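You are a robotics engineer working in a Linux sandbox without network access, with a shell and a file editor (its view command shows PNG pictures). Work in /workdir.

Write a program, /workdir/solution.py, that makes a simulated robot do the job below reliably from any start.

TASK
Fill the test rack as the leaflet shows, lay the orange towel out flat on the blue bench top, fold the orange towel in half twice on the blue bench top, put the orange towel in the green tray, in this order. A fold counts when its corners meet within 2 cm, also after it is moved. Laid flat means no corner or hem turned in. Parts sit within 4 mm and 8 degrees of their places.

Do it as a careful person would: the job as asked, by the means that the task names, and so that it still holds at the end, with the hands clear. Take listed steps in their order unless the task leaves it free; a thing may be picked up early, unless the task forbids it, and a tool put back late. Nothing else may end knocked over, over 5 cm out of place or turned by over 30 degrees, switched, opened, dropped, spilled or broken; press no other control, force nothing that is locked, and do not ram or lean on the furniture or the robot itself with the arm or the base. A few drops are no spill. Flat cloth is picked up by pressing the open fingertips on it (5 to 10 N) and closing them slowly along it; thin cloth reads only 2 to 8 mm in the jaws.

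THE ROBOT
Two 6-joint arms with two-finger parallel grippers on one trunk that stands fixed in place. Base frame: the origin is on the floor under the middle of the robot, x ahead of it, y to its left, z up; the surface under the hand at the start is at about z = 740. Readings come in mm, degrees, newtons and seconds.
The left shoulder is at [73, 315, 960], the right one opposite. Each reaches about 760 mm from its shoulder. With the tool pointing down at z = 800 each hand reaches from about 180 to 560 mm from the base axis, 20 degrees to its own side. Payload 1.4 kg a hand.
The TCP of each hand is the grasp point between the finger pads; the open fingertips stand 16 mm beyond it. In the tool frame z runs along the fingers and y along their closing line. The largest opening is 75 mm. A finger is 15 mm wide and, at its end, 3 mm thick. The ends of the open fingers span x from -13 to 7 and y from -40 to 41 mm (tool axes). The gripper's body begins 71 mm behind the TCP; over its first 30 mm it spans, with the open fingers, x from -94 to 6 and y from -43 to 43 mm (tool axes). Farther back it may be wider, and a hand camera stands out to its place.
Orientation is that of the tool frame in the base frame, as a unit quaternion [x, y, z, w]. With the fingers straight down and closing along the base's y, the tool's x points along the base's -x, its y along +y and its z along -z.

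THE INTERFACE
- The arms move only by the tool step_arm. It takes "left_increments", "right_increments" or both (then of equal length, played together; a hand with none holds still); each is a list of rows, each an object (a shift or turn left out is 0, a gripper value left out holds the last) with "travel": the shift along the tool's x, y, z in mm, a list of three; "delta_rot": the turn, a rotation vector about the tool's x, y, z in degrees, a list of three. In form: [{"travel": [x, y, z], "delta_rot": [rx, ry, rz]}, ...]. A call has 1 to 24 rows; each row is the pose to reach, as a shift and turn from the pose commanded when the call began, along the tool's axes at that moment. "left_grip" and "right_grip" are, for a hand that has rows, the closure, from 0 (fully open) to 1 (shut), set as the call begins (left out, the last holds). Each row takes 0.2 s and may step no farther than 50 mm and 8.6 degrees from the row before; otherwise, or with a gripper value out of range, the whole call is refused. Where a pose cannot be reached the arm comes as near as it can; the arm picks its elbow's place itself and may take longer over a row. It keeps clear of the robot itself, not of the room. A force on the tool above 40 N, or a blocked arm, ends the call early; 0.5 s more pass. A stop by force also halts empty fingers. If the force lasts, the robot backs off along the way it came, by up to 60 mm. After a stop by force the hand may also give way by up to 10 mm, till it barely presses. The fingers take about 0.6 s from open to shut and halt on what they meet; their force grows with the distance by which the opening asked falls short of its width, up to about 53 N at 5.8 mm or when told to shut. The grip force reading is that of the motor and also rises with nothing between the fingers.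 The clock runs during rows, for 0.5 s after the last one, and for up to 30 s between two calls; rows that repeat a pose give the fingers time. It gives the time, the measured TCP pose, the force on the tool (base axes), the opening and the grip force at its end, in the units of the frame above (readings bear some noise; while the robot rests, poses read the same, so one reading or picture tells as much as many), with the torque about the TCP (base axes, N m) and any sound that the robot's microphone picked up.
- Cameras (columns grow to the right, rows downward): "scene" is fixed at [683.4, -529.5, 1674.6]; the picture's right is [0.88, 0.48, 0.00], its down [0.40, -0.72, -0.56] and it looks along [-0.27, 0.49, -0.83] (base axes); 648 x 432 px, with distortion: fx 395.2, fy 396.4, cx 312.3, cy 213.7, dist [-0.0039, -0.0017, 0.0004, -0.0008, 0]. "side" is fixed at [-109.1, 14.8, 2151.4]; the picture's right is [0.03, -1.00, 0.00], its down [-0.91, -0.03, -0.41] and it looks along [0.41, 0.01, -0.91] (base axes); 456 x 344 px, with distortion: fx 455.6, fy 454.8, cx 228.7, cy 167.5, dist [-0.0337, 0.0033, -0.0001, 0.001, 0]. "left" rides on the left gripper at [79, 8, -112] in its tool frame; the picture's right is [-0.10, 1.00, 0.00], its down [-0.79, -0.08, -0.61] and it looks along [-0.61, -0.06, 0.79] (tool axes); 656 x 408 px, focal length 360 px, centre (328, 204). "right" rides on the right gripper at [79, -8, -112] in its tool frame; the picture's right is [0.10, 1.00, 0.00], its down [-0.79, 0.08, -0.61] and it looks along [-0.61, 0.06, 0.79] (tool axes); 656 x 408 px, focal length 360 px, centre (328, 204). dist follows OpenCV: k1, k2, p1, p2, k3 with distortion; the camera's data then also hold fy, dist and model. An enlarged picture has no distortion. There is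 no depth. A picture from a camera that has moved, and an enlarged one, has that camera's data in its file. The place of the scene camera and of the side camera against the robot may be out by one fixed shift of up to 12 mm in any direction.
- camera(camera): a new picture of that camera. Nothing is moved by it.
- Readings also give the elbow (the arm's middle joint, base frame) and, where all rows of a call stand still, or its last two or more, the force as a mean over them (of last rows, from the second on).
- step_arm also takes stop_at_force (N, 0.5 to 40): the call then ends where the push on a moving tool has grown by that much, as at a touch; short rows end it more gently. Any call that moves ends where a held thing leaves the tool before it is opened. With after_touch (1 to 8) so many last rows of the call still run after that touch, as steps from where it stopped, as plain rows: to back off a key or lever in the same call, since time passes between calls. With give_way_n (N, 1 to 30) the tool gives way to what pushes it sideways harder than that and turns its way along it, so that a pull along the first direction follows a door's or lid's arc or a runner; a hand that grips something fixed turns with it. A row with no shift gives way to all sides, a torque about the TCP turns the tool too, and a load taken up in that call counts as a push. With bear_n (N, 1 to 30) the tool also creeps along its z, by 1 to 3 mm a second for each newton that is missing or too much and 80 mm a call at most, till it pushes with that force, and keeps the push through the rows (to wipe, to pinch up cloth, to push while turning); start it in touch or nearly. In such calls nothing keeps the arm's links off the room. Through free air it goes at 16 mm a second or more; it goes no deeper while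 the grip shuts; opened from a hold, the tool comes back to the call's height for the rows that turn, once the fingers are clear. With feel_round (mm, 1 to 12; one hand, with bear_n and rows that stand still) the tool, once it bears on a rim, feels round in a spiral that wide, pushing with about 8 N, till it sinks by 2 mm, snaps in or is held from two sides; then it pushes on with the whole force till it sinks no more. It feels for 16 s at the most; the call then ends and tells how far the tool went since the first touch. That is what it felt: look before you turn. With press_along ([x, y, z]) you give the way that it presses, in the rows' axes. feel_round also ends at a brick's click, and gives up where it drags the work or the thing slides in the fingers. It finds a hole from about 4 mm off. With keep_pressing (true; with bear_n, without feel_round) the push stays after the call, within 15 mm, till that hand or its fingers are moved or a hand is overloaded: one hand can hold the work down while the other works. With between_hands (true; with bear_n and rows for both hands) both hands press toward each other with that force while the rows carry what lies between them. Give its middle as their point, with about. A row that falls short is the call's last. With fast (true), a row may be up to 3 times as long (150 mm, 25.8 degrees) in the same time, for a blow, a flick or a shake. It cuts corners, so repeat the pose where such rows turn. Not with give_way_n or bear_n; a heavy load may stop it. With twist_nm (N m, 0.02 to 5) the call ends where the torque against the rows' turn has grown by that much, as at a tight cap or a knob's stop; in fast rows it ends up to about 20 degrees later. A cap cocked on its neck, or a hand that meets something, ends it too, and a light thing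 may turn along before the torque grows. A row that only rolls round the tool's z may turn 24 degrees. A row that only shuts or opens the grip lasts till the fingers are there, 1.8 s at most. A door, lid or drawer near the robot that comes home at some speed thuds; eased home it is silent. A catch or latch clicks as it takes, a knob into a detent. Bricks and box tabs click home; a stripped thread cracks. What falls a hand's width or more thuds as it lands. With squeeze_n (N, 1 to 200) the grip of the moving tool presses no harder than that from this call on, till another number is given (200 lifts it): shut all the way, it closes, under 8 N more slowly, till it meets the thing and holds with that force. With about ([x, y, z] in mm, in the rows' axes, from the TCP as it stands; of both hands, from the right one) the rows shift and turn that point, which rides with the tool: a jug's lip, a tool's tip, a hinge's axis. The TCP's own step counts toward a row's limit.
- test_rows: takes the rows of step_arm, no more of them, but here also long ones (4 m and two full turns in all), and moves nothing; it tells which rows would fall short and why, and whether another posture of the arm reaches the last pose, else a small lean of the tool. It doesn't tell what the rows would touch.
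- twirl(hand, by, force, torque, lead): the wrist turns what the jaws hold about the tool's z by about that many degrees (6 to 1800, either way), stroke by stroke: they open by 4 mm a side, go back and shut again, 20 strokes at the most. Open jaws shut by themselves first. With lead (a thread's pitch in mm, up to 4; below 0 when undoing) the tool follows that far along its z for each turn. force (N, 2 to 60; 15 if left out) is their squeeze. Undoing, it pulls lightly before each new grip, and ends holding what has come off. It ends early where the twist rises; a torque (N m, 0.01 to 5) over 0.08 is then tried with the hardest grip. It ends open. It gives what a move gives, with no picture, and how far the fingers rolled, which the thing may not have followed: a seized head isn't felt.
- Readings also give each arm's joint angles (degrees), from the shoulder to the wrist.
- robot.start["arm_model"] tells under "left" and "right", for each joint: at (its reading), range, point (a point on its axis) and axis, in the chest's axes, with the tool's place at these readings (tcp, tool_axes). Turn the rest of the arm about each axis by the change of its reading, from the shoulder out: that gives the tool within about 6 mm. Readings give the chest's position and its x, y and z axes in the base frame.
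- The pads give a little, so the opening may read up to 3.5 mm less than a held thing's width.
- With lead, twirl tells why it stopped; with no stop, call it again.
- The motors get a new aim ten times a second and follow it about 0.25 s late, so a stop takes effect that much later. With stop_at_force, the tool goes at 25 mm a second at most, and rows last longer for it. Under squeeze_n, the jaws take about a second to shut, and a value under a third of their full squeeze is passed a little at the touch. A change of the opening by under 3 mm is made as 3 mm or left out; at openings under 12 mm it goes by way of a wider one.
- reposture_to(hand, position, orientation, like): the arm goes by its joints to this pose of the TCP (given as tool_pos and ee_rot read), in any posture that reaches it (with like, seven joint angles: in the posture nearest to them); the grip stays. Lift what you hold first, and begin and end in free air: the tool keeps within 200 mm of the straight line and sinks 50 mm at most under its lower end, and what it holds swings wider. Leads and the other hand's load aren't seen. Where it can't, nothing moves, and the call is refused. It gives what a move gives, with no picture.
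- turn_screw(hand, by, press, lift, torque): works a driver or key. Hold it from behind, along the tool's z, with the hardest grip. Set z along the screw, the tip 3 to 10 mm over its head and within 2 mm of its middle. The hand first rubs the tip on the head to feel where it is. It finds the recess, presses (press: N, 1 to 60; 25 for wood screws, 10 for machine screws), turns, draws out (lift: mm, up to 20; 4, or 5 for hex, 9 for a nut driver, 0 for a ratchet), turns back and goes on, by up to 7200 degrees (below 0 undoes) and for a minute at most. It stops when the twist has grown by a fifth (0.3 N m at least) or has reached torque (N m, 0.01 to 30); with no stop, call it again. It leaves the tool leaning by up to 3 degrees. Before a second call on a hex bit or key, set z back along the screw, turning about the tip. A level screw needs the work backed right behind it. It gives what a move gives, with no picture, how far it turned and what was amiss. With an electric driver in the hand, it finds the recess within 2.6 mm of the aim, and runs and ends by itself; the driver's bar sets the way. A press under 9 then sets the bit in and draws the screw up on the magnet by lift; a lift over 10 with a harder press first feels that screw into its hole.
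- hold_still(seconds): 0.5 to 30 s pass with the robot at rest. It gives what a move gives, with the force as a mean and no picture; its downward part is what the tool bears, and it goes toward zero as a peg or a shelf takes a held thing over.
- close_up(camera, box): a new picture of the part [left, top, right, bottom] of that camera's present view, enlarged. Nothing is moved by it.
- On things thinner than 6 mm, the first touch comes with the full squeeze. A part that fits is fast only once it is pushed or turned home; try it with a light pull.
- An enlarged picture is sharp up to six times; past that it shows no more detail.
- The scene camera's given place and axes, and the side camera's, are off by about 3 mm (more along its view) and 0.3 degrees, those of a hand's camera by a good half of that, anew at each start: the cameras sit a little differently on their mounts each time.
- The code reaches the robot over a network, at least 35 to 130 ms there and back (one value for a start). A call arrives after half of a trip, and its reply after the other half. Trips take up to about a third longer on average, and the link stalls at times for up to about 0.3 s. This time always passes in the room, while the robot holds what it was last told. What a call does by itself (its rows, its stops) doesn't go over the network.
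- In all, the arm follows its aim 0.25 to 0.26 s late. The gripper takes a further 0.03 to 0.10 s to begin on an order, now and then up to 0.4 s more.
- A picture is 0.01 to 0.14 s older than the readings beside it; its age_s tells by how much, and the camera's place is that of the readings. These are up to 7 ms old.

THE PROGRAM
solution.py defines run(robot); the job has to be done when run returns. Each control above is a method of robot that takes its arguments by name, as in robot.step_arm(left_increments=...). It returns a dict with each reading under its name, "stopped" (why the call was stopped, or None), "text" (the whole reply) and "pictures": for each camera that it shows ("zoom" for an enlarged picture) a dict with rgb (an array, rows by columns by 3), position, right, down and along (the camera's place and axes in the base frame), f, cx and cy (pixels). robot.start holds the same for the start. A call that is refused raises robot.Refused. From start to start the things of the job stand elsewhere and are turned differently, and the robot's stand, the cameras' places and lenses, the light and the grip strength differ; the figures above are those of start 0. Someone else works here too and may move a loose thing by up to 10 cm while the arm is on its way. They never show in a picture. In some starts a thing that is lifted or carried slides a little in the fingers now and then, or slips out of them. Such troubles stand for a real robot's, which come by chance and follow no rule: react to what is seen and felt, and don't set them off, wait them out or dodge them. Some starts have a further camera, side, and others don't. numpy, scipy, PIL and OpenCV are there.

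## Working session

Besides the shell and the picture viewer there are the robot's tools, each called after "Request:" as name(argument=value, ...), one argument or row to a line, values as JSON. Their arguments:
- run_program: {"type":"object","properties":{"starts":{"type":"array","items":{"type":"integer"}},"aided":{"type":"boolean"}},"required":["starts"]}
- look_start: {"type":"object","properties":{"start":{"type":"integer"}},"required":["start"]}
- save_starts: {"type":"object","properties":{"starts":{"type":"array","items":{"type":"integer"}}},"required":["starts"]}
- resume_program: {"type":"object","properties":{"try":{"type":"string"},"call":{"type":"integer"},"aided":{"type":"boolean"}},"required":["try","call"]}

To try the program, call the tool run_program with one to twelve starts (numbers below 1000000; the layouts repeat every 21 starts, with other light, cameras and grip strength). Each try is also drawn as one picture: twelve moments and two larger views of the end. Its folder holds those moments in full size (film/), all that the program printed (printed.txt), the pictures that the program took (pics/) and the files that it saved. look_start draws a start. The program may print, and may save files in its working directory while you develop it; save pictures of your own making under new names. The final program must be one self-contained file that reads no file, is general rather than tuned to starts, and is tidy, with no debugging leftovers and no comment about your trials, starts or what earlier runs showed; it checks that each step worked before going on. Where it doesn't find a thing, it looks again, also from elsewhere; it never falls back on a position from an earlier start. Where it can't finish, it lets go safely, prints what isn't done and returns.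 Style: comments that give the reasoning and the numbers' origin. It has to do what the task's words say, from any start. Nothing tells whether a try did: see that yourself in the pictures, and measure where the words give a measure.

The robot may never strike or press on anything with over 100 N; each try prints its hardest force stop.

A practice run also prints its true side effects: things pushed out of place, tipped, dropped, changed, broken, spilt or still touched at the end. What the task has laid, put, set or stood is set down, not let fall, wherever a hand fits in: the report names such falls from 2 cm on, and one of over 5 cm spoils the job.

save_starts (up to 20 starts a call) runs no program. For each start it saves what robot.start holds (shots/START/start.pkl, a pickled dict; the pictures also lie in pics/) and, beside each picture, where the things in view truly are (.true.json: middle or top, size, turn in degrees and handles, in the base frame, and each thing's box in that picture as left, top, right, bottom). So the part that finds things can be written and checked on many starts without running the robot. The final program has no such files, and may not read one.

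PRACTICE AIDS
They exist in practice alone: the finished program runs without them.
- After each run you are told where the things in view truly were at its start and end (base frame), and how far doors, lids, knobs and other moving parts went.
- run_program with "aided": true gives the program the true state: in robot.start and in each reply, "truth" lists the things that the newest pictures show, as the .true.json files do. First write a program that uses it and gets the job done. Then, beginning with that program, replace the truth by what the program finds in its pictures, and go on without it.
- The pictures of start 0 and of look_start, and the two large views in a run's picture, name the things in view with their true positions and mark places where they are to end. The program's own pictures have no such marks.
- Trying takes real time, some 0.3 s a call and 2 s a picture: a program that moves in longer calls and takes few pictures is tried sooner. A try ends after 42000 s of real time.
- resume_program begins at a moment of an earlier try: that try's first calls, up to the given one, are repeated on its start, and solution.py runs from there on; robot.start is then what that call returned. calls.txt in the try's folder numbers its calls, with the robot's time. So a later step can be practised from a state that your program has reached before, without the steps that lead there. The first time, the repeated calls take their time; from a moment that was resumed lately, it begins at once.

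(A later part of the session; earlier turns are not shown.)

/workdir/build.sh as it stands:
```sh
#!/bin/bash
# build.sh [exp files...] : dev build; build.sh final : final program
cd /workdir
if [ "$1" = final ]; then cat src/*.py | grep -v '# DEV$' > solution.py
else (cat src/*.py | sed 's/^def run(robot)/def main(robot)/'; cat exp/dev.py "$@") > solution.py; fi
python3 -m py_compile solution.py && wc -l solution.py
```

```bash
cd /workdir && cat src/40_items.py src/50_bench.py
```

```text
# ------------------------------------------------- bottles, vials and the cup

class Kind:
    """The shape and look of a kind of item, measured in enlarged pictures.

    `parts` are its convex parts from the bottom up, each as (height, radius)
    pairs; a square part gives half its side.  `marks` tell for a colour where
    it must show and where it must not, as (towards the camera, sideways, up).
    """

    def __init__(self, name, parts, marks, square=False):
        self.name, self.marks, self.square = name, marks, square
        self.width, self.height = 2 * parts[0][0][1], parts[-1][-1][0]
        self.columns = [(part[0][1], part[-1][0]) for part in parts]
        angles = np.radians(np.arange(45, 405, 90 if square else 12))
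        ring = np.stack([np.cos(angles), np.sin(angles)], 1) * (np.sqrt(2) if square else 1)
        self.parts = [np.concatenate([flat(radius * ring, z) for z, radius in part]) for part in parts]


def bottle(colour):
    return Kind(f"{colour} bottle", [[(0, 12), (43, 12), (49, 7.8)], [(49, 7.8), (61, 7.8), (72, 3.6)]], {
        colour: ([(4, 9, 45), (4, -9, 45), (10, 0, 46), (12, 0, 39), (9, 7, 41), (9, -7, 41)],
                 [(0, 17, 40), (0, -17, 40), (0, 17, 10), (0, -17, 10), (18, 0, 0)]),
        "white": ([(0, 0, 71), (0, 4, 62), (0, -4, 62), (5, 0, 58)], [])})


BOTTLES = {colour: bottle(colour) for colour in RINGS}
VIAL = Kind("vial", [[(0, 10), (50, 10)], [(50, 10.4), (58, 10.4), (60, 9.2)]], {
    "dark": ([(0, 0, 60), (7, 0, 60), (-7, 0, 60), (0, 7, 60), (0, -7, 60), (9, 0, 55)],
             [(0, 18, 60), (0, -18, 60), (-18, 0, 60), (-13, 13, 60), (-13, -13, 60),
              (15, 0, 40), (10, 10, 35), (10, -10, 35)])}, square=True)
CUP = Kind("cup", [[(0, 17), (50, 17)]], {
    "yellow": ([(15, 0, 50), (-15, 0, 50), (0, 15, 50), (0, -15, 50), (-10, 10, 50), (-10, -10, 50),
                (17, 0, 25), (15, 0, 5)],
               [(0, 22, 50), (0, -22, 50), (-22, 0, 50), (-16, 16, 50), (-16, -16, 50), (24, 0, 0)])})
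KINDS = [*BOTTLES.values(), VIAL, CUP]


class Item:
    """An upright item; its pose is that of the middle of its foot."""

    def __init__(self, kind, pose, camera=None):
        self.kind, self.pose, self.camera = kind, pose, camera

    @property
    def place(self):
        return self.pose[0]

    def distance(self, points):
        local = placed(inverse(self.pose), points)
        return np.min([column_distance(local, *column, self.kind.square) for column in self.kind.columns], 0)


def item_outline(picture, kind, pose):
    """Points of the item (in its own frame) that lie on the borders of its
    parts in the picture, with their pixels and outward normals."""
    points, normals, above = [], [], []
    for part in kind.parts[::-1]:
        pixels = picture.project(placed(pose, part)).astype(np.float32)
        hull = cv2.convexHull(pixels, returnPoints=False)[:, 0]
        for a, b in zip(hull, np.roll(hull, -1)):
            count = int(norm(part[b] - part[a]) / 2.5) + 1
            for share in (np.arange(count) + 0.5) / count:
                pixel = pixels[a] + share * (pixels[b] - pixels[a])
                if all(cv2.pointPolygonTest(other, pixel.tolist(), True) < -1 for other in above):
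                    points.append(part[a] + share * (part[b] - part[a]))
                    normals.append(unit((pixels[b] - pixels[a])[::-1] * [1, -1]))
        above.append(pixels[hull])
    return np.array(points), picture.project(placed(pose, points)), np.array(normals)


def fit_item(picture, kind, pose, spread, reaches):
    """The pose at which the item's outline lies on edges in the picture, and
    the share of the outline that does.  `spread` tells how far each of the
    three shifts and three turns may be out."""
    scale = 1 / picture.pixel_size(pose[0])
    image = cv2.GaussianBlur(picture.rgb.astype(np.float32), (0, 0), 0.8)
    middle = np.array([0, 0, 0.7 * kind.height])

    def changed(pose, change):
        return compose(nudged((placed(pose, middle), pose[1]), change), (-middle, np.eye(3)))

    for reach in reaches:
        reach = max(reach * scale, 2.0)
        points, pixels, normals = item_outline(picture, kind, pose)
        offsets = np.arange(-reach - 1.5, reach + 1.51, 0.5)
        profile = sample(image, pixels[:, None] + offsets[:, None] * normals[:, None])
        contrast, offsets = norm(profile[:, 2:] - profile[:, :-2]), offsets[1:-1]
        found, strength = peak_offsets(offsets, contrast, contrast * np.exp(-0.5 * (offsets / reach) ** 2))
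        edges = pixels + found[:, None] * normals
        seen = picture.sees(placed(pose, points)[None])[0]
        good = seen & (strength > 5)
        if good.sum() < 12:
            return pose, 0.0

        def errors(change, pose=pose, points=points, edges=edges, normals=normals):
            return ((picture.project(placed(changed(pose, change), points)) - edges) * normals).sum(1) / scale

        change = robust_fit(lambda x: errors(x)[good], np.zeros(6), spread, 0.3)
        good &= abs(errors(change)) < max(0.7, 0.9 / scale)
        pose = changed(pose, change)
    return pose, good.sum() / max(seen.sum(), 0.6 * len(seen))


def find_items(picture, cells):
    """The items that stand on these cells of the bench (a map's x and y)."""
    cells, items = flat(cells), []
    towards = unit(flat(picture.pose[0] - cells, 0))
    for kind in KINDS:
        colour = next(iter(kind.marks))
        near = ndimage.maximum_filter(picture.colours[colour], int(picture.focal[0] / 12))
        hinted = (sample(near, picture.project(cells + 0.8 * kind.height * UP)) > 0.5) & picture.sees(
            cells + 0.8 * kind.height * UP)
        if not hinted.any():
            continue
        axes = np.stack([towards[hinted], np.cross(UP, towards[hinted]), 0 * towards[hinted] + UP], 1)
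        score = hinted.astype(float)
        for colour, marks in kind.marks.items():
            for wanted, offsets in zip((1, 0), marks):
                if offsets:
                    pixels = picture.project(cells[hinted, None] + offsets @ axes)
                    shown = ndimage.map_coordinates(picture.colours[colour], pixels.T[::-1], order=1)
                    score[hinted] *= 1 - abs(shown - wanted).mean(0)
        score = ndimage.gaussian_filter(score, 0.7)
        while score.max() > 0.4:
            place = cells.reshape(-1, 3)[score.argmax()]
            score[norm(cells - place) < kind.width] = 0
            fits = [fit_item(picture, kind, (place, rot_z(yaw)), [5, 5, 0.01, 0.01, 0.01, 20 * kind.square + 0.01],
                             (3, 2, 1)) for yaw in ((0, 30, 60) if kind.square else (0,))]
            pose, quality = max(fits, key=lambda fit: fit[1])
            if quality > 0.5:
                items.append(Item(kind, pose, picture.camera))
                items[-1].quality = quality  # DEV
    return items


# ---------------------------------------------------------------- the bench

CELL = 5.0
CELLS = grid((100, 1100), (-750, 950), CELL)    # the map covers more than the arms reach
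PARKED = {hand: (np.array([230.0, 560 * side, 1000]), tool_axes(55 * side)) for hand, side in SIDE.items()}
RACK_BOX = np.array([[*-RACK_HALF, BENCH_Z - RACK_TOP], [*RACK_HALF, 0]])
RACK_CORNERS = flat(RACK_HALF * [(-1, -1), (-1, 1), (1, 1), (1, -1)], 0)
TRAY_TOP = BENCH_Z + 30
LEAFLET_TOP = BENCH_Z + 270


def cell_of(points):
    index = np.rint((np.asarray(points)[..., :2] - CELLS[0, 0]) / CELL).astype(int)
    return tuple(np.moveaxis(np.clip(index, 0, np.array(CELLS.shape[:2]) - 1), -1, 0))


def largest_patch(mask):
    labels, count = ndimage.label(mask)
    return labels == np.bincount(labels.ravel(), minlength=2)[1:].argmax() + 1


def on_map(picture, colour, z=BENCH_Z):
    """The cells at which a picture shows this colour, at the height z."""
    points = flat(CELLS, z)
    return (sample(picture.colours[colour], picture.project(points)) > 0.5) & picture.sees(points)


@functools.cache
def viewpoints(hand):
    """Poses above the bench from which a hand may look at it."""
    poses = [(at_height(shoulder(hand) + radius * rot_z(swing_angle)[:, 0], z), tool_axes(swing_angle + roll, lean))
             for swing_angle in SIDE[hand] * np.arange(-70, 51, 12) for radius in (230, 300, 370, 440, 510)
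             for z in (900, 960, 1020, 1090) for roll in range(-90, 91, 30) for lean in (0, 15, 30, 45)]
    poses = [pose for pose in poses if within_range(joints_for(hand, pose), 6) and joints_for(hand, pose)[1] > -25]
    return np.array([pose[0] for pose in poses]), np.array([pose[1] for pose in poses])


class Bench:
    """What is known of the things on the bench, and moves that keep off them."""

    def __init__(self, rig):
        self.rig = rig
        self.rack = None
        self.items = []         # standing loose
        self.racked = []        # with their poses in the rack's frame
        self.tray = None        # as a box
        # Until the far part of the bench has been seen, it counts as taken.
        self.leaflet = np.array([[570, -900, BENCH_Z], [1200, 900, LEAFLET_TOP]])
        self.blue, self.paper, self.green, self.towel = np.zeros((4,) + CELLS.shape[:2], bool)

    # -- looking

    @property
    def top(self):
        """The cells of the bench top: the hull of the blue that has been seen."""
        cells = np.argwhere(largest_patch(ndimage.binary_opening(self.blue, iterations=3)))
        top = np.zeros(self.blue.shape, np.uint8)
        return cv2.fillConvexPoly(top, cv2.convexHull(np.int32(cells[:, ::-1])), 1) > 0

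    def note_furniture(self, picture):
        """Add a picture to the maps of the bench, the tray and the leaflet."""
        self.blue |= on_map(picture, "bench")
        self.green |= on_map(picture, "green", BENCH_Z + 3) & on_map(picture, "green", TRAY_TOP - 3)
        self.towel = (self.towel | on_map(picture, "orange")) & ~on_map(picture, "bench")
        if picture.camera in SIDE:      # the hands see the leaflet's foot from the front
            self.paper |= ndimage.binary_opening(on_map(picture, "white"), iterations=2)
        if self.green.sum() * CELL ** 2 > 10000:
            cells = CELLS[largest_patch(self.green)]
            self.tray = np.array([flat(cells.min(0) - CELL), flat(cells.max(0) + CELL, TRAY_TOP)])

    def place_leaflet(self):
        behind_rack = CELLS[..., 0] > self.rack[0][0] + RACK_HALF[1] + 60
        cells = CELLS[ndimage.binary_opening(self.paper & ~self.blue & behind_rack & self.top, iterations=2)]
        if len(cells):
            foot = cells[cells[:, 0] < cells[:, 0].min() + 120]
            self.leaflet = np.array([flat(foot.min(0) - [10, 30]), [1200, foot[:, 1].max() + 30, LEAFLET_TOP]])

    def note_items(self, picture):
        """Bring the list of loose items up to date; returns those in this picture."""
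        near = (norm(flat(CELLS) - picture.pose[0]) < 2.0 * (picture.pose[0][2] - BENCH_Z)) & picture.sees(flat(CELLS, 775))
        near &= ndimage.binary_dilation(self.top, iterations=2)
        if not near.any():
            return []
        found = find_items(picture, grid(*zip(CELLS[near].min(0), CELLS[near].max(0) + CELL), 2.5))
        found = [item for item in found if near[cell_of(item.place)]
                 and box_distance(placed(inverse(self.rack), item.place), RACK_BOX) > 5]

        def stale(old):
            axis = old.place + np.outer([0.5, 0.9], old.kind.height * UP)
            gone = (sample(picture.colours["bench"], picture.project([axis])) > 0.5) & picture.sees(axis[None])
            return gone.all() or any(norm(new.place - old.place) < 18 or old.kind is new.kind is not VIAL
                                     for new in found)

        self.items = [old for old in self.items if not stale(old)] + found
        return found

    def views(self, hand, points, farthest, flattest):
        """For each of the hand's viewpoints, which of the points it shows from
        no farther than `farthest` and no flatter than the angle `flattest`."""
        arm, (places, axes) = self.rig.arms[hand], viewpoints(hand)
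        rays = points - (places + axes @ arm.true_mount[0])[:, None]
        pixels = arm.view.project(rays @ (axes @ arm.true_mount[1]), (np.zeros(3), np.eye(3)))
        return (arm.view.shows(pixels, 15) & (sample(arm.view.hidden, pixels) == 0) & (norm(rays) < farthest)
                & (-unit(rays)[..., 2] > np.sin(np.radians(flattest))))

    def go_to_view(self, hand, scores):
        """Go to the best of the hand's viewpoints that is clear; returns its number."""
        places, axes = viewpoints(hand)
        for best in np.argsort(-scores)[:min(400, (scores > 0).sum())]:
            pose = places[best], axes[best]
            if self.rig.arms[hand].reaches(pose, 2) and self.room(hand, pose) > 35:
                self.travel(hand, pose, opening=MAX_OPENING)
                return best
        return None

    def survey(self, hand, done):
        """Look over the part of the bench within the hand's reach, view by
        view, until done() or all has been seen."""
        within = (norm(CELLS - shoulder(hand)[:2]) < 640) & (CELLS[..., 1] * SIDE[hand] > -60)
        points = flat(CELLS[::6, ::6][(self.top & within)[::6, ::6]], BENCH_Z + 30)
        seen, wanted = self.views(hand, points, 560, 42), np.ones(len(points))
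        for _ in range(8):
            distance = norm(viewpoints(hand)[0] - self.rig.arms[hand].goal[0])
            best = self.go_to_view(hand, seen @ wanted - 1.5 - distance / 100)
            if best is None:
                return
            picture = self.rig.look(hand)
            note("survey")  # DEV
            self.note_furniture(picture)
            self.note_items(picture)
            if done():
                return
            wanted[seen[best]] *= 0.15      # a thing at the picture's border may have been missed

    # -- moving

    def distance(self, points, skip=None):
        """How near the points come to the things on the bench."""
        near = [box_distance(points, self.leaflet)]
        if self.tray is not None:
            near.append(box_distance(points, self.tray))
        if self.rack is not None:
            in_rack = placed(inverse(self.rack), points)
            near += [box_distance(in_rack, RACK_BOX) + 15] + [item.distance(in_rack) for item in self.racked]
        near += [item.distance(points) for item in self.items
                 if item is not skip and norm(item.place[:2] - points[0, :2]) < 250]
        return np.min(near)

    def room(self, hand, pose, opening=MAX_OPENING, skip=None):
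        """The hand's distance from all that it must not touch.  The robot
        keeps it off its own body by the readings, so these count too."""
        points = hand_points(opening)
        as_read = placed(forward(hand, self.rig.arms[hand].reading_for(pose)), points)
        points = placed(pose, points)
        return min(self.distance(points, skip), points[:, 2].min() - BENCH_Z + 10,
                   body_distance(hand, np.concatenate([points, as_read])).min() - 8)

    def travel(self, hand, goal, load=None, opening=None):
        """Go up, across and down to the goal, as low as keeps the hand and its
        load (points in the tool frame) well clear of things."""
        arm = self.rig.arms[hand]
        start, width = arm.goal, round(max(arm.width, opening or 0))
        heap = BENCH_Z + 80 * ndimage.binary_dilation(self.towel & self.top, iterations=3) if self.blue.any() else None

        def room(pose):
            points = placed(pose, hand_points(width) if load is None else np.concatenate([load, hand_points(width)]))
            above = np.inf if heap is None else (points[:, 2] - heap[cell_of(points)]).min() + 8
            return min(self.room(hand, pose, width), self.distance(points), above)

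        best = -np.inf, None
        for floor in np.arange(min(start[0][2], goal[0][2]), 1031, 15):
            ends = [(at_height(point, max(point[2], floor)), axes) for point, axes in (start, goal)]
            across = [ends[0]] + swing(hand, *ends)
            dense = [blend(a, b, part) for a, b in zip(across, across[1:]) for part in (0.33, 0.67, 1)]
            least = min(map(room, dense)) if all(arm.reaches(pose, -4) for pose in across) else -1
            if least > best[0] + 1:
                best = least, across
            if least > 20:
                break
        path = [start]
        for pose in best[1] + [goal]:
            if norm(pose[0] - path[-1][0]) + norm(turn_of(pose[1] @ path[-1][1].T)) > 0.01:
                path += line(path[-1], pose, 48)
        grip = {} if opening is None else {f"{hand}_grip": 1 - opening / MAX_OPENING}
        self.rig.play({hand: eased(path)[1:] if len(path) > 1 else path}, **grip)

    def park(self, hand):
        if norm(self.rig.arms[hand].goal[0] - PARKED[hand][0]) > 40:
            self.travel(hand, PARKED[hand])

    # -- getting ready

    def find_rack(self):
        """Look for the rack with the fixed cameras, then with the hands."""
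        def pictures():
            yield from map(self.rig.look, self.rig.fixed)
            for hand, y in (("right", -450), ("right", -150), ("left", 150), ("left", 450)):
                self.park(OTHER[hand])
                for lean in (0, 20):
                    self.travel(hand, (np.array([330.0, y, 1020]), tool_axes(0, lean)))
                    yield self.rig.look(hand)

        for picture in pictures():
            _, rack = match_rack(picture, (180, 700), (-650, 650), range(0, 360, 12), 5)
            closer = self.rig.look(picture.camera, placed(rack, RACK_CORNERS * 2))
            for turned in (0, 180):     # from afar its two ends look much alike
                guess = rack[0], rot_z(turned) @ rack[1]
                score, guess = match_rack(closer, *(rack[0][:2, None] + [-30, 30]),
                                          heading(guess[1][:, 0]) + np.arange(-9, 10, 3), 2.5)
                if score > 0.6:
                    return guess
        raise Trouble("the rack is nowhere to be seen")

    def get_ready(self):
        """Find the rack, calibrate on it and map the bench."""
        rig = self.rig
        for hand in SIDE:
            rig.jump(hand, PARKED[hand])
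        self.rack = self.find_rack()
        sightings, fingertips, pictures = [], [], []

        def sight(camera):
            whole = rig.look(camera)
            pictures.append(whole)
            if camera in SIDE:
                tips = find_fingertips(whole, whole.project(FINGERTIPS, rig.arms[camera].mount))
                fingertips.extend([] if tips is None else [(whole, tips)])
            small = whole.pixel_size(self.rack[0]) > 1.2
            sighting = sight_rack(rig.look(camera, placed(self.rack, RACK_CORNERS * [3, 1.8, 0])) if small else whole,
                                  self.rack)
            note("rack", ok=sighting is not None)  # DEV
            if sighting is not None:
                sightings.append(sighting)
                self.rack = calibrate(rig, self.rack, sightings, fingertips)
            return sighting is not None

        for camera in rig.fixed:
            sight(camera)
        for hand in ("right", "left"):
            self.park(OTHER[hand])
            shown = self.views(hand, placed(self.rack, RACK_CORNERS * 1.1), 680, 27).all(1)
            postures = np.array([joints_for(hand, pose) for pose in zip(*viewpoints(hand))])
            # Postures far apart tell the joints' offsets from each other.
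            novelty, count = 1000 - norm(viewpoints(hand)[0] - self.rack[0]), 0
            for _ in range(8):
                best = self.go_to_view(hand, shown * novelty)
                count += best is not None and sight(hand)
                if best is None or count == 4:
                    break
                novelty = np.minimum(novelty, norm((postures - postures[best]) * [1, 1, 1, 1, 1, 0.6]))
            if count < 2:
                raise Trouble(f"the {hand} hand's camera does not make out the rack")
        for picture in pictures + [Picture(hand, rig.robot.start["pictures"][hand]) for hand in SIDE]:
            self.note_furniture(rig.place_picture(picture))
```

```bash
cd /workdir && cat src/60_rack.py src/90_run.py exp/dev.py tools/fake.py 2>/dev/null || (ls tools; ls)
```

```text
# --------------------------------------------------------- filling the rack

GRIP_HEIGHT = 44.0      # the fingertips stay 5 mm above the rack when an item is home
SQUEEZE = 25.0          # firm against the rim of a hole, mild for thin plastic
HOVER = 70.0            # from here the fingertips clear every item


def tool_yaws(item_pose, kind):
    """The yaws at which the jaws can close on an item: any, or square to a vial's faces."""
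    return heading(item_pose[1][:, 0]) + np.arange(0, 360, 90) if kind.square else np.arange(-180, 180, 15)


def hover_over(grasp):
    return shifted(grasp, grasp[1][:, 2] * HOVER / grasp[1][2, 2])


def plan_grasp(bench, hand, item, leans):
    """The pose and opening that leave the fingers most room, or None."""
    arm, best = bench.rig.arms[hand], (0, None)
    heap = np.minimum(CELL * ndimage.distance_transform_edt(bench.towel), 75) + BENCH_Z
    for lean in leans:
        for yaw in tool_yaws(item.pose, item.kind):
            grasp = item.place + GRIP_HEIGHT * UP, tool_axes(yaw, lean)
            way_in = [blend(grasp, hover_over(grasp), part) for part in (0, 0.15, 0.4, 1)]
            cost = 0.1 * abs(lean) + 0.01 * norm(turn_of(grasp[1] @ arm.goal[1].T))
            if 20 - cost < best[0] or not all(arm.reaches(pose, 2) for pose in way_in):
                continue
            for gap in (11, 8, 5):
                opening = item.kind.width + 2 * gap
                room = min(bench.room(hand, pose, opening, item) for pose in way_in)
                points = placed(grasp, hand_points(opening))
                # Brushing the towel does no harm, but pinching it would.
                soft = np.clip((points[:, 2] - heap[cell_of(points)]).min() + 5, 4, 10)
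                score = 10 + min(room, gap, soft) - cost
                if room > 1 and score > best[0]:
                    best = score, (grasp, opening)
    return best[1]


def pick(bench, hand, item, leans):
    """Grip an item and lift it a little; returns it with its pose in the tool frame."""
    rig, arm, kind = bench.rig, bench.rig.arms[hand], item.kind
    for _ in range(4):
        plan = plan_grasp(bench, hand, item, leans)
        if plan is None:
            raise Trouble(f"no room to grip the {kind.name}")
        grasp, opening = plan
        if item.camera == hand and norm(hover_over(grasp)[0] - arm.goal[0]) < 20 and norm(
                turn_of(grasp[1] @ arm.goal[1].T)) < 17:
            break
        bench.travel(hand, hover_over(grasp), opening=MAX_OPENING)
        found = [new for new in bench.note_items(rig.look(hand)) if new.kind is kind]
        note("hover")  # DEV
        if not found:
            raise Trouble(f"the {kind.name} is no longer where it was seen")
        item = min(found, key=lambda new: norm(new.place - item.place))
    rig.move(hand, hover_over(grasp), grasp, step=20, **{f"{hand}_grip": 1 - opening / MAX_OPENING})
    miss = placed(inverse(arm.pose), grasp[0])
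    rig.grip([hand], 0, 5, squeeze_n=SQUEEZE)
    say("pick", hand, kind.name, "miss", miss, "w", arm.width, "open", opening, "yaw", round(heading(np.cross(grasp[1][:, 1], UP))))  # DEV
    bench.items.remove(item)
    if not -4 < arm.width - kind.width < 3:
        raise Trouble(f"the jaws read {arm.width} mm on the {kind.name}")
    # The jaws centre the item and square it to themselves.
    held = compose(inverse(arm.pose), item.pose)[0] * [1, 0, 1], grasp[1].T @ rot_z(heading(np.cross(grasp[1][:, 1], UP)))
    rig.move(hand, shifted(grasp, 20 * UP), step=12)
    return Item(kind, held)


def check_held(rig, hand, held, picture=None):
    """Measure how the item sits in the jaws; it may have slid or swung about their closing line."""
    arm = rig.arms[hand]
    picture = picture or rig.look(hand)
    picture.pose, room_pose = arm.true_mount, picture.pose
    pose, quality = fit_item(picture, held.kind, held.pose, [4, 1, 4, 1, 6, 0.01], (4, 2, 1))
    picture.pose = room_pose
    say("held", hand, held.kind.name, "q", round(quality, 2), "d", pose[0] - held.pose[0], turn_of(pose[1] @ held.pose[1].T))  # DEV
    note("held", kind=held.kind.name, before=held.pose, after=pose, mount=arm.true_mount)  # DEV
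    if quality > 0.5:
        held.pose = pose


def holding(held, place, yaw):
    """The tool pose at which the held item stands upright at a place."""
    return compose((place, rot_z(yaw)), inverse(held.pose))


def load_points(held):
    return placed(held.pose, held.kind.parts[0][::3 - 2 * held.kind.square])


def let_go(bench, hand, kind):
    rig = bench.rig
    rig.grip([hand], kind.width + 14, 1)
    rig.move(hand, hover_over(rig.arms[hand].goal), step=25)


def pass_over(bench, held):
    """The left hand stands its item where the right hand can take it."""
    rig, best = bench.rig, (-np.inf, None, None)
    bare = CELL * ndimage.distance_transform_edt(bench.top & ~bench.towel)
    for place in flat(grid((220, 520), (-160, 161), 20)).reshape(-1, 3):
        space = min(bare[cell_of(place)] + 35, bench.distance(place[None] + 10 * UP), 90)
        score = space - 0.03 * abs(place[1]) - 0.1 * max(norm(place[:2] - shoulder("right")[:2]) - 430, 0)
        if bare[cell_of(place)] < 25 or score < best[0]:
            continue
        if plan_grasp(bench, "right", Item(CUP, (place, np.eye(3))), [0]) is None:
            continue
        for yaw in sorted(range(-120, 31, 15), key=lambda yaw: abs(yaw + 45)):
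            pose = holding(held, place, yaw)
            if all(rig.arms["left"].reaches(p, 3) and bench.room("left", p, held.kind.width + 14) > 10
                   for p in (pose, hover_over(pose))):
                best = score, place, yaw
                break
    _, place, yaw = best
    if place is None:
        raise Trouble("no free spot that both hands reach")
    bench.travel("left", holding(held, place + 15 * UP, yaw), load_points(held))
    check_held(rig, "left", held)
    rig.move("left", holding(held, place - 3 * UP, yaw), step=8, free=False)
    stood = compose(rig.arms["left"].pose, held.pose)
    say("stood", place, stood[0] - place)  # DEV
    let_go(bench, "left", held.kind)
    bench.items.append(Item(held.kind, (flat(stood[0]), rot_z(heading(stood[1][:, 0])))))
    return bench.items[-1]


def insert(bench, held, hole):
    rig, arm, kind = bench.rig, bench.rig.arms["right"], held.kind
    hole = flat(hole, 0)

    def score(yaw):
        poses = [holding(held, placed(bench.rack, hole + z * UP), yaw) for z in (-HOLE_DEPTH, 0, 60)]
        if not all(arm.reaches(pose, 2) for pose in poses):
            return -np.inf
        return min(min(bench.room("right", pose, kind.width + 8) for pose in poses), 12) - 0.02 * abs(wrap(yaw))

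    yaw = max(tool_yaws(bench.rack, kind), key=score)
    bench.travel("right", holding(held, placed(bench.rack, hole + 8 * UP), yaw), load_points(held))
    for look in range(3):
        picture = rig.look("right")
        check_held(rig, "right", held, picture)
        rack, good = fit_rack(picture, bench.rack, (5, 2.5, 1.2), (6, 6, 2, 0.4, 0.4, 1))
        foot = placed(inverse(rack), compose(arm.pose, held.pose)[0]) - hole
        say("over", kind.name, "yaw", yaw, "good", good.sum(), "rack", rack[0] - bench.rack[0], "foot", foot, turn_of(rack[1].T @ compose(arm.pose, held.pose)[1]))  # DEV
        if norm(foot[:2]) < 0.8 or look == 2:
            break
        arm.rebase()
        rig.play({"right": [shifted(arm.pose, -foot + (5 - 1.5 * look) * UP)] * 3})
    start = arm.pose
    top = start[0][2] - foot[2]
    rig.move("right", shifted(arm.goal, -(foot[2] + 12) * UP), step=4, free=False)
    say("down", "depth", round(top - arm.pose[0][2], 1), arm.pose[0] - start[0], "F", arm.force)  # DEV
    if top - arm.pose[0][2] < 5:
        rig.look("right")
        note("rim")  # DEV
        rig.play({"right": [arm.goal] * 3}, False, bear_n=8, feel_round=5)
        say("feel", "depth", round(top - arm.pose[0][2], 1), arm.pose[0] - start[0], [t for t in rig.reply["text"].split("\n") if not t.startswith(("left_", "right_", "chest", "time", "right joints"))])  # DEV
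    else:
        rig.move("right", shifted(arm.goal, -(HOLE_DEPTH - 12 + 6) * UP), step=6, free=False)
        say("home", "depth", round(top - arm.pose[0][2], 1), "F", arm.force)  # DEV
    rig.look("right")
    note("home")  # DEV
    rig.grip(["right"], kind.width + 10, 1)
    rig.move("right", shifted(arm.goal, 100 * UP), step=25, free=False)
    rig.jump("right", shifted(start, 80 * UP))
    bench.racked.append(Item(kind, (hole - HOLE_DEPTH * UP, np.eye(3))))


def fill_rack(bench):
    steps = ([(BOTTLES[colour], ring) for colour, ring in RINGS.items()]
             + [(VIAL, square) for square in SQUARES] + [(CUP, CUP_HOLE)])
    bench.survey("left", lambda: len(bench.items) >= len(steps))
    bench.place_leaflet()
    say("items", [(i.kind.name, i.place[:2].round().tolist()) for i in bench.items], "leaflet", bench.leaflet.ravel(), "tray", bench.tray)  # DEV
    for kind, hole in steps:
        item = min((item for item in bench.items if item.kind is kind), key=lambda item: item.place[1])
        if plan_grasp(bench, "right", item, [0]) is None:
            bench.park("right")
            item = pass_over(bench, pick(bench, "left", item, (0, 10, 20, 30, -12)))
        bench.park("left")
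        insert(bench, pick(bench, "right", item, [0]), hole)


def run(robot):
    bench = Bench(Rig(robot))
    bench.get_ready()
    say("rack", bench.rack[0], *[arm.errors for arm in bench.rig.arms.values()])  # DEV
    fill_rack(bench)
    bench.park("right")


# ---- dev only
import pickle, time, traceback
np.set_printoptions(precision=1, suppress=True, linewidth=200)
LOG = []
class Logged:
    def __init__(s, robot):
        s.r = robot; s.start = robot.start; s.Refused = robot.Refused; s.t0 = time.time()
        LOG.append(dict(call='start', args={}, reply=dict(robot.start)))
    def __getattr__(s, name):
        def f(**k):
            try: r = getattr(s.r, name)(**k)
            except s.r.Refused as e:
                LOG.append(dict(call=name, args=k, refused=str(e))); raise
            LOG.append(dict(call=name, args=k, reply=dict(r))); return r
        return f
def ncalls(): return sum(1 for l in LOG if 'reply' in l) - 1
def note(tag, **k):
    LOG.append(dict(note=tag, n=ncalls(), **k))
def say(*a):
    t = [l['reply']['time'] for l in LOG if 'reply' in l and 'time' in l['reply']][-1]
    with open('say.txt', 'a') as f: print(f'[{ncalls()} {t:.0f}s]', *a, file=f)
def truth(name):
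    return [t for t in LOG[0]['reply']['truth'] if name in t['name']]
def run(robot):
    try: main(Logged(robot))
    except Exception:
        say(traceback.format_exc()); print(traceback.format_exc()[-600:])
    finally:
        pickle.dump(LOG, open('log.pkl', 'wb'))
# smoke test: fake.py START  (kinematic robot, stale pictures)
import sys,os,importlib.util,numpy as np
sys.path.insert(0,'/workdir/tools')
import u
from scipy.spatial.transform import Rotation as Ro
def load(path='/workdir/solution.py'):
    spec=importlib.util.spec_from_file_location('sol',path); S=importlib.util.module_from_spec(spec); spec.loader.exec_module(S); return S
class Fake:
    class Refused(Exception): pass
    def __init__(s,i,S):
        s.S=S; s.start=u.start(i); s.start['truth']=u.truth(i); s.t=0; s.n=0
        s.p={h:(np.array(s.start[h+'_tool_pos']),Ro.from_quat(s.start[h+'_ee_rot']).as_matrix()) for h in ('left','right')}
        s.m={h:S.compose(S.inverse(s.p[h]),S.Picture(h,s.start['pictures'][h]).read_pose) for h in s.p}; s.w={h:75. for h in s.p}
    def rep(s):
        r=dict(time=s.t,stopped=None,text='',pictures={})
        for h,(p,R) in s.p.items(): r.update({h+'_tool_pos':p.tolist(),h+'_ee_rot':Ro.from_matrix(R).as_quat().tolist(),h+'_grip_width':s.w[h],h+'_ft_force':[0,0,0]})
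        return r
    def reposture_to(s,hand,position,orientation,like=None):
        s.p[hand]=(np.array(position),Ro.from_quat(orientation).as_matrix()); s.t+=1.5; return s.rep()
    def step_arm(s,**k):
        for h in s.p:
            rows=k.get(h+'_increments')
            if not rows: continue
            assert 1<=len(rows)<=24; p0,R0=s.p[h]; a,b=np.zeros(3),np.eye(3)
            for r in rows:
                t,R=np.array(r['travel']),Ro.from_rotvec(r['delta_rot'],degrees=True).as_matrix()
                assert np.linalg.norm(t-a)<=50 and np.degrees(Ro.from_matrix(R@b.T).magnitude())<=8.6; a,b=t,R
            s.p[h]=(p0+R0@a,R0@b); n=len(rows)
            if h+'_grip' in k: assert 0<=k[h+'_grip']<=1; s.w[h]=75*(1-k[h+'_grip'])
        s.t+=.2*n+.6; return s.rep()
    def pic(s,c):
        d=dict(s.start['pictures'][c])
        if c in s.p:
            p,R=s.S.compose(s.p[c],s.m[c]); d.update(position=p,right=R[:,0],down=R[:,1],along=R[:,2])
        return d
    def camera(s,camera): return dict(pictures={camera:s.pic(camera)},text='')
    def close_up(s,camera,box): return dict(pictures={'zoom':s.pic(camera)},text='')
    def hold_still(s,seconds): s.t+=seconds; return s.rep()
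if __name__=='__main__':
    S=load(); os.makedirs('/tmp/fake',exist_ok=True); os.chdir('/tmp/fake')
    if os.path.exists('say.txt'): os.remove('say.txt')
    f=Fake(int(sys.argv[1]),S); S.run(f); print('time',f.t,'calls',S.ncalls())
```

```bash
cd /workdir && ./build.sh && time python3 tools/fake.py 0; cat /tmp/fake/say.txt
```

```text
1350 solution.py
Traceback (most recent call last):
  File "/workdir/solution.py", line 1346, in run
    try: main(Logged(robot))
         ~~~~^^^^^^^^^^^^^^^
  File "/workdir/solution.py", line 1316, in main
    bench.get_ready()
    ~~~~~~~~~~~~~~~^^
  File "/workdir/solution.py", line 1125, in get_ready
    raise Trouble(f"the {hand} hand's camera does not make out the rack")
sol.Trouble: the right hand's camera does not make out the rack

time 42.6 calls 26
[26 43s] Traceback (most recent call last):
  File "/workdir/solution.py", line 1346, in run
    try: main(Logged(robot))
         ~~~~^^^^^^^^^^^^^^^
  File "/workdir/solution.py", line 1316, in main
    bench.get_ready()
    ~~~~~~~~~~~~~~~^^
  File "/workdir/solution.py", line 1125, in get_ready
    raise Trouble(f"the {hand} hand's camera does not make out the rack")
sol.Trouble: the right hand's camera does not make out the rack

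real	0m2.377s
user	0m2.286s
sys	0m0.121s
```

Request:
run_program(
  starts=[0,2],
  aided=true,
)

```text
start 0: the program ran to its end; ended at 457 s after 232 calls; force stops 0; side effects: none; picture: runs/008_start0/film.png
truly, at the start (base frame, mm): acidity test bottle middle [392.0, 314.0, 776.0], turned -128.0 degrees; sample vial middle [426.0, 520.0, 770.0], turned -171.0 degrees; ammonia test bottle middle [397.0, 372.0, 776.0], turned 100.0 degrees; sample vial middle [285.0, 208.0, 770.0], turned -103.0 degrees; nitrite test bottle middle [321.0, 422.0, 776.0], turned -164.0 degrees; sample vial middle [501.0, 118.0, 770.0], turned 124.0 degrees; sample cup middle [360.0, 111.0, 765.0], turned 174.0 degrees; orange towel middle [586.0, 337.0, 762.0], its own corners [[588.0, 374.0, 743.0], [655.0, 268.0, 744.0], [582.0, 230.0, 769.0], [496.0, 429.0, 743.0]], 29% lying open; blue bench top top [615.0, -10.0, 740.0], turned -90.0 degrees; green tray top [530.0, -350.0, 744.0], turned -90.0 degrees; test rack middle [345.0, -330.0, 754.0], turned -90.0 degrees
truly, at the end (base frame, mm): acidity test bottle middle [366.0, -262.0, 782.0], turned -114.0 degrees; sample vial middle [332.0, -348.0, 789.0], turned 179.0 degrees; ammonia test bottle middle [405.0, -299.0, 752.0], turned -173.0 degrees; sample vial middle [321.0, -305.0, 776.0], turned 179.0 degrees; nitrite test bottle middle [365.0, -350.0, 782.0], turned 104.0 degrees; sample vial middle [322.0, -261.0, 776.0], turned 89.0 degrees; sample cup middle [342.0, -397.0, 771.0], turned 165.0 degrees; orange towel middle [586.0, 337.0, 762.0], its own corners [[588.0, 374.0, 743.0], [655.0, 268.0, 744.0], [582.0, 230.0, 769.0], [496.0, 429.0, 743.0]], 29% lying open; blue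 bench top top [615.0, -10.0, 740.0], turned -90.0 degrees; green tray top [530.0, -350.0, 744.0], turned -90.0 degrees; test rack middle [344.0, -330.0, 754.0], turned -91.0 degrees; towel tray middle [530.0, -350.0, 755.0], turned -90.0 degrees

start 2: the program ran to its end; ended at 516 s after 261 calls; force stops 0; side effects: kit vial on the floor; picture: runs/008_start2/film.png
truly, at the start (base frame, mm): acidity test bottle middle [346.0, 180.0, 776.0], turned 147.0 degrees; sample vial middle [256.0, 543.0, 770.0], turned -137.0 degrees; ammonia test bottle middle [334.0, 466.0, 776.0], turned -174.0 degrees; sample vial middle [322.0, 677.0, 770.0], turned 18.0 degrees; nitrite test bottle middle [279.0, 426.0, 776.0], turned 30.0 degrees; sample vial middle [295.0, 317.0, 770.0], turned 164.0 degrees; sample cup middle [356.0, 570.0, 765.0], turned 17.0 degrees; orange towel middle [499.0, 417.0, 762.0], its own corners [[495.0, 453.0, 743.0], [576.0, 357.0, 743.0], [509.0, 313.0, 776.0], [395.0, 492.0, 743.0]], 28% lying open; blue bench top top [565.0, 140.0, 740.0], turned -90.0 degrees; green tray top [480.0, -200.0, 744.0], turned -90.0 degrees; test rack middle [295.0, -180.0, 754.0], turned -90.0 degrees; towel tray middle [480.0, -200.0, 755.0], turned -90.0 degrees
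truly, at the end (base frame, mm): acidity test bottle middle [317.0, -110.0, 782.0], turned 151.0 degrees; sample vial middle [273.0, -155.0, 776.0], turned -180.0 degrees; ammonia test bottle middle [318.0, -156.0, 782.0], turned 96.0 degrees; sample vial middle [348.0, -71.0, 10.0], turned -83.0 degrees; nitrite test bottle middle [287.0, -209.0, 783.0], turned -119.0 degrees; sample vial middle [273.0, -111.0, 776.0], turned 90.0 degrees; sample cup middle [295.0, -249.0, 771.0], turned -87.0 degrees; orange towel middle [499.0, 417.0, 762.0], its own corners [[495.0, 453.0, 743.0], [576.0, 357.0, 743.0], [509.0, 313.0, 776.0], [395.0, 492.0, 743.0]], 28% lying open; blue bench top top [565.0, 140.0, 740.0], turned -90.0 degrees; green tray top [480.0, -200.0, 744.0], turned -90.0 degrees; test strip pack middle [280.0, -895.0, 756.0], turned -89.0 degrees; barley pellet pack middle [365.0, -895.0, 759.0], turned -89.0 degrees
```

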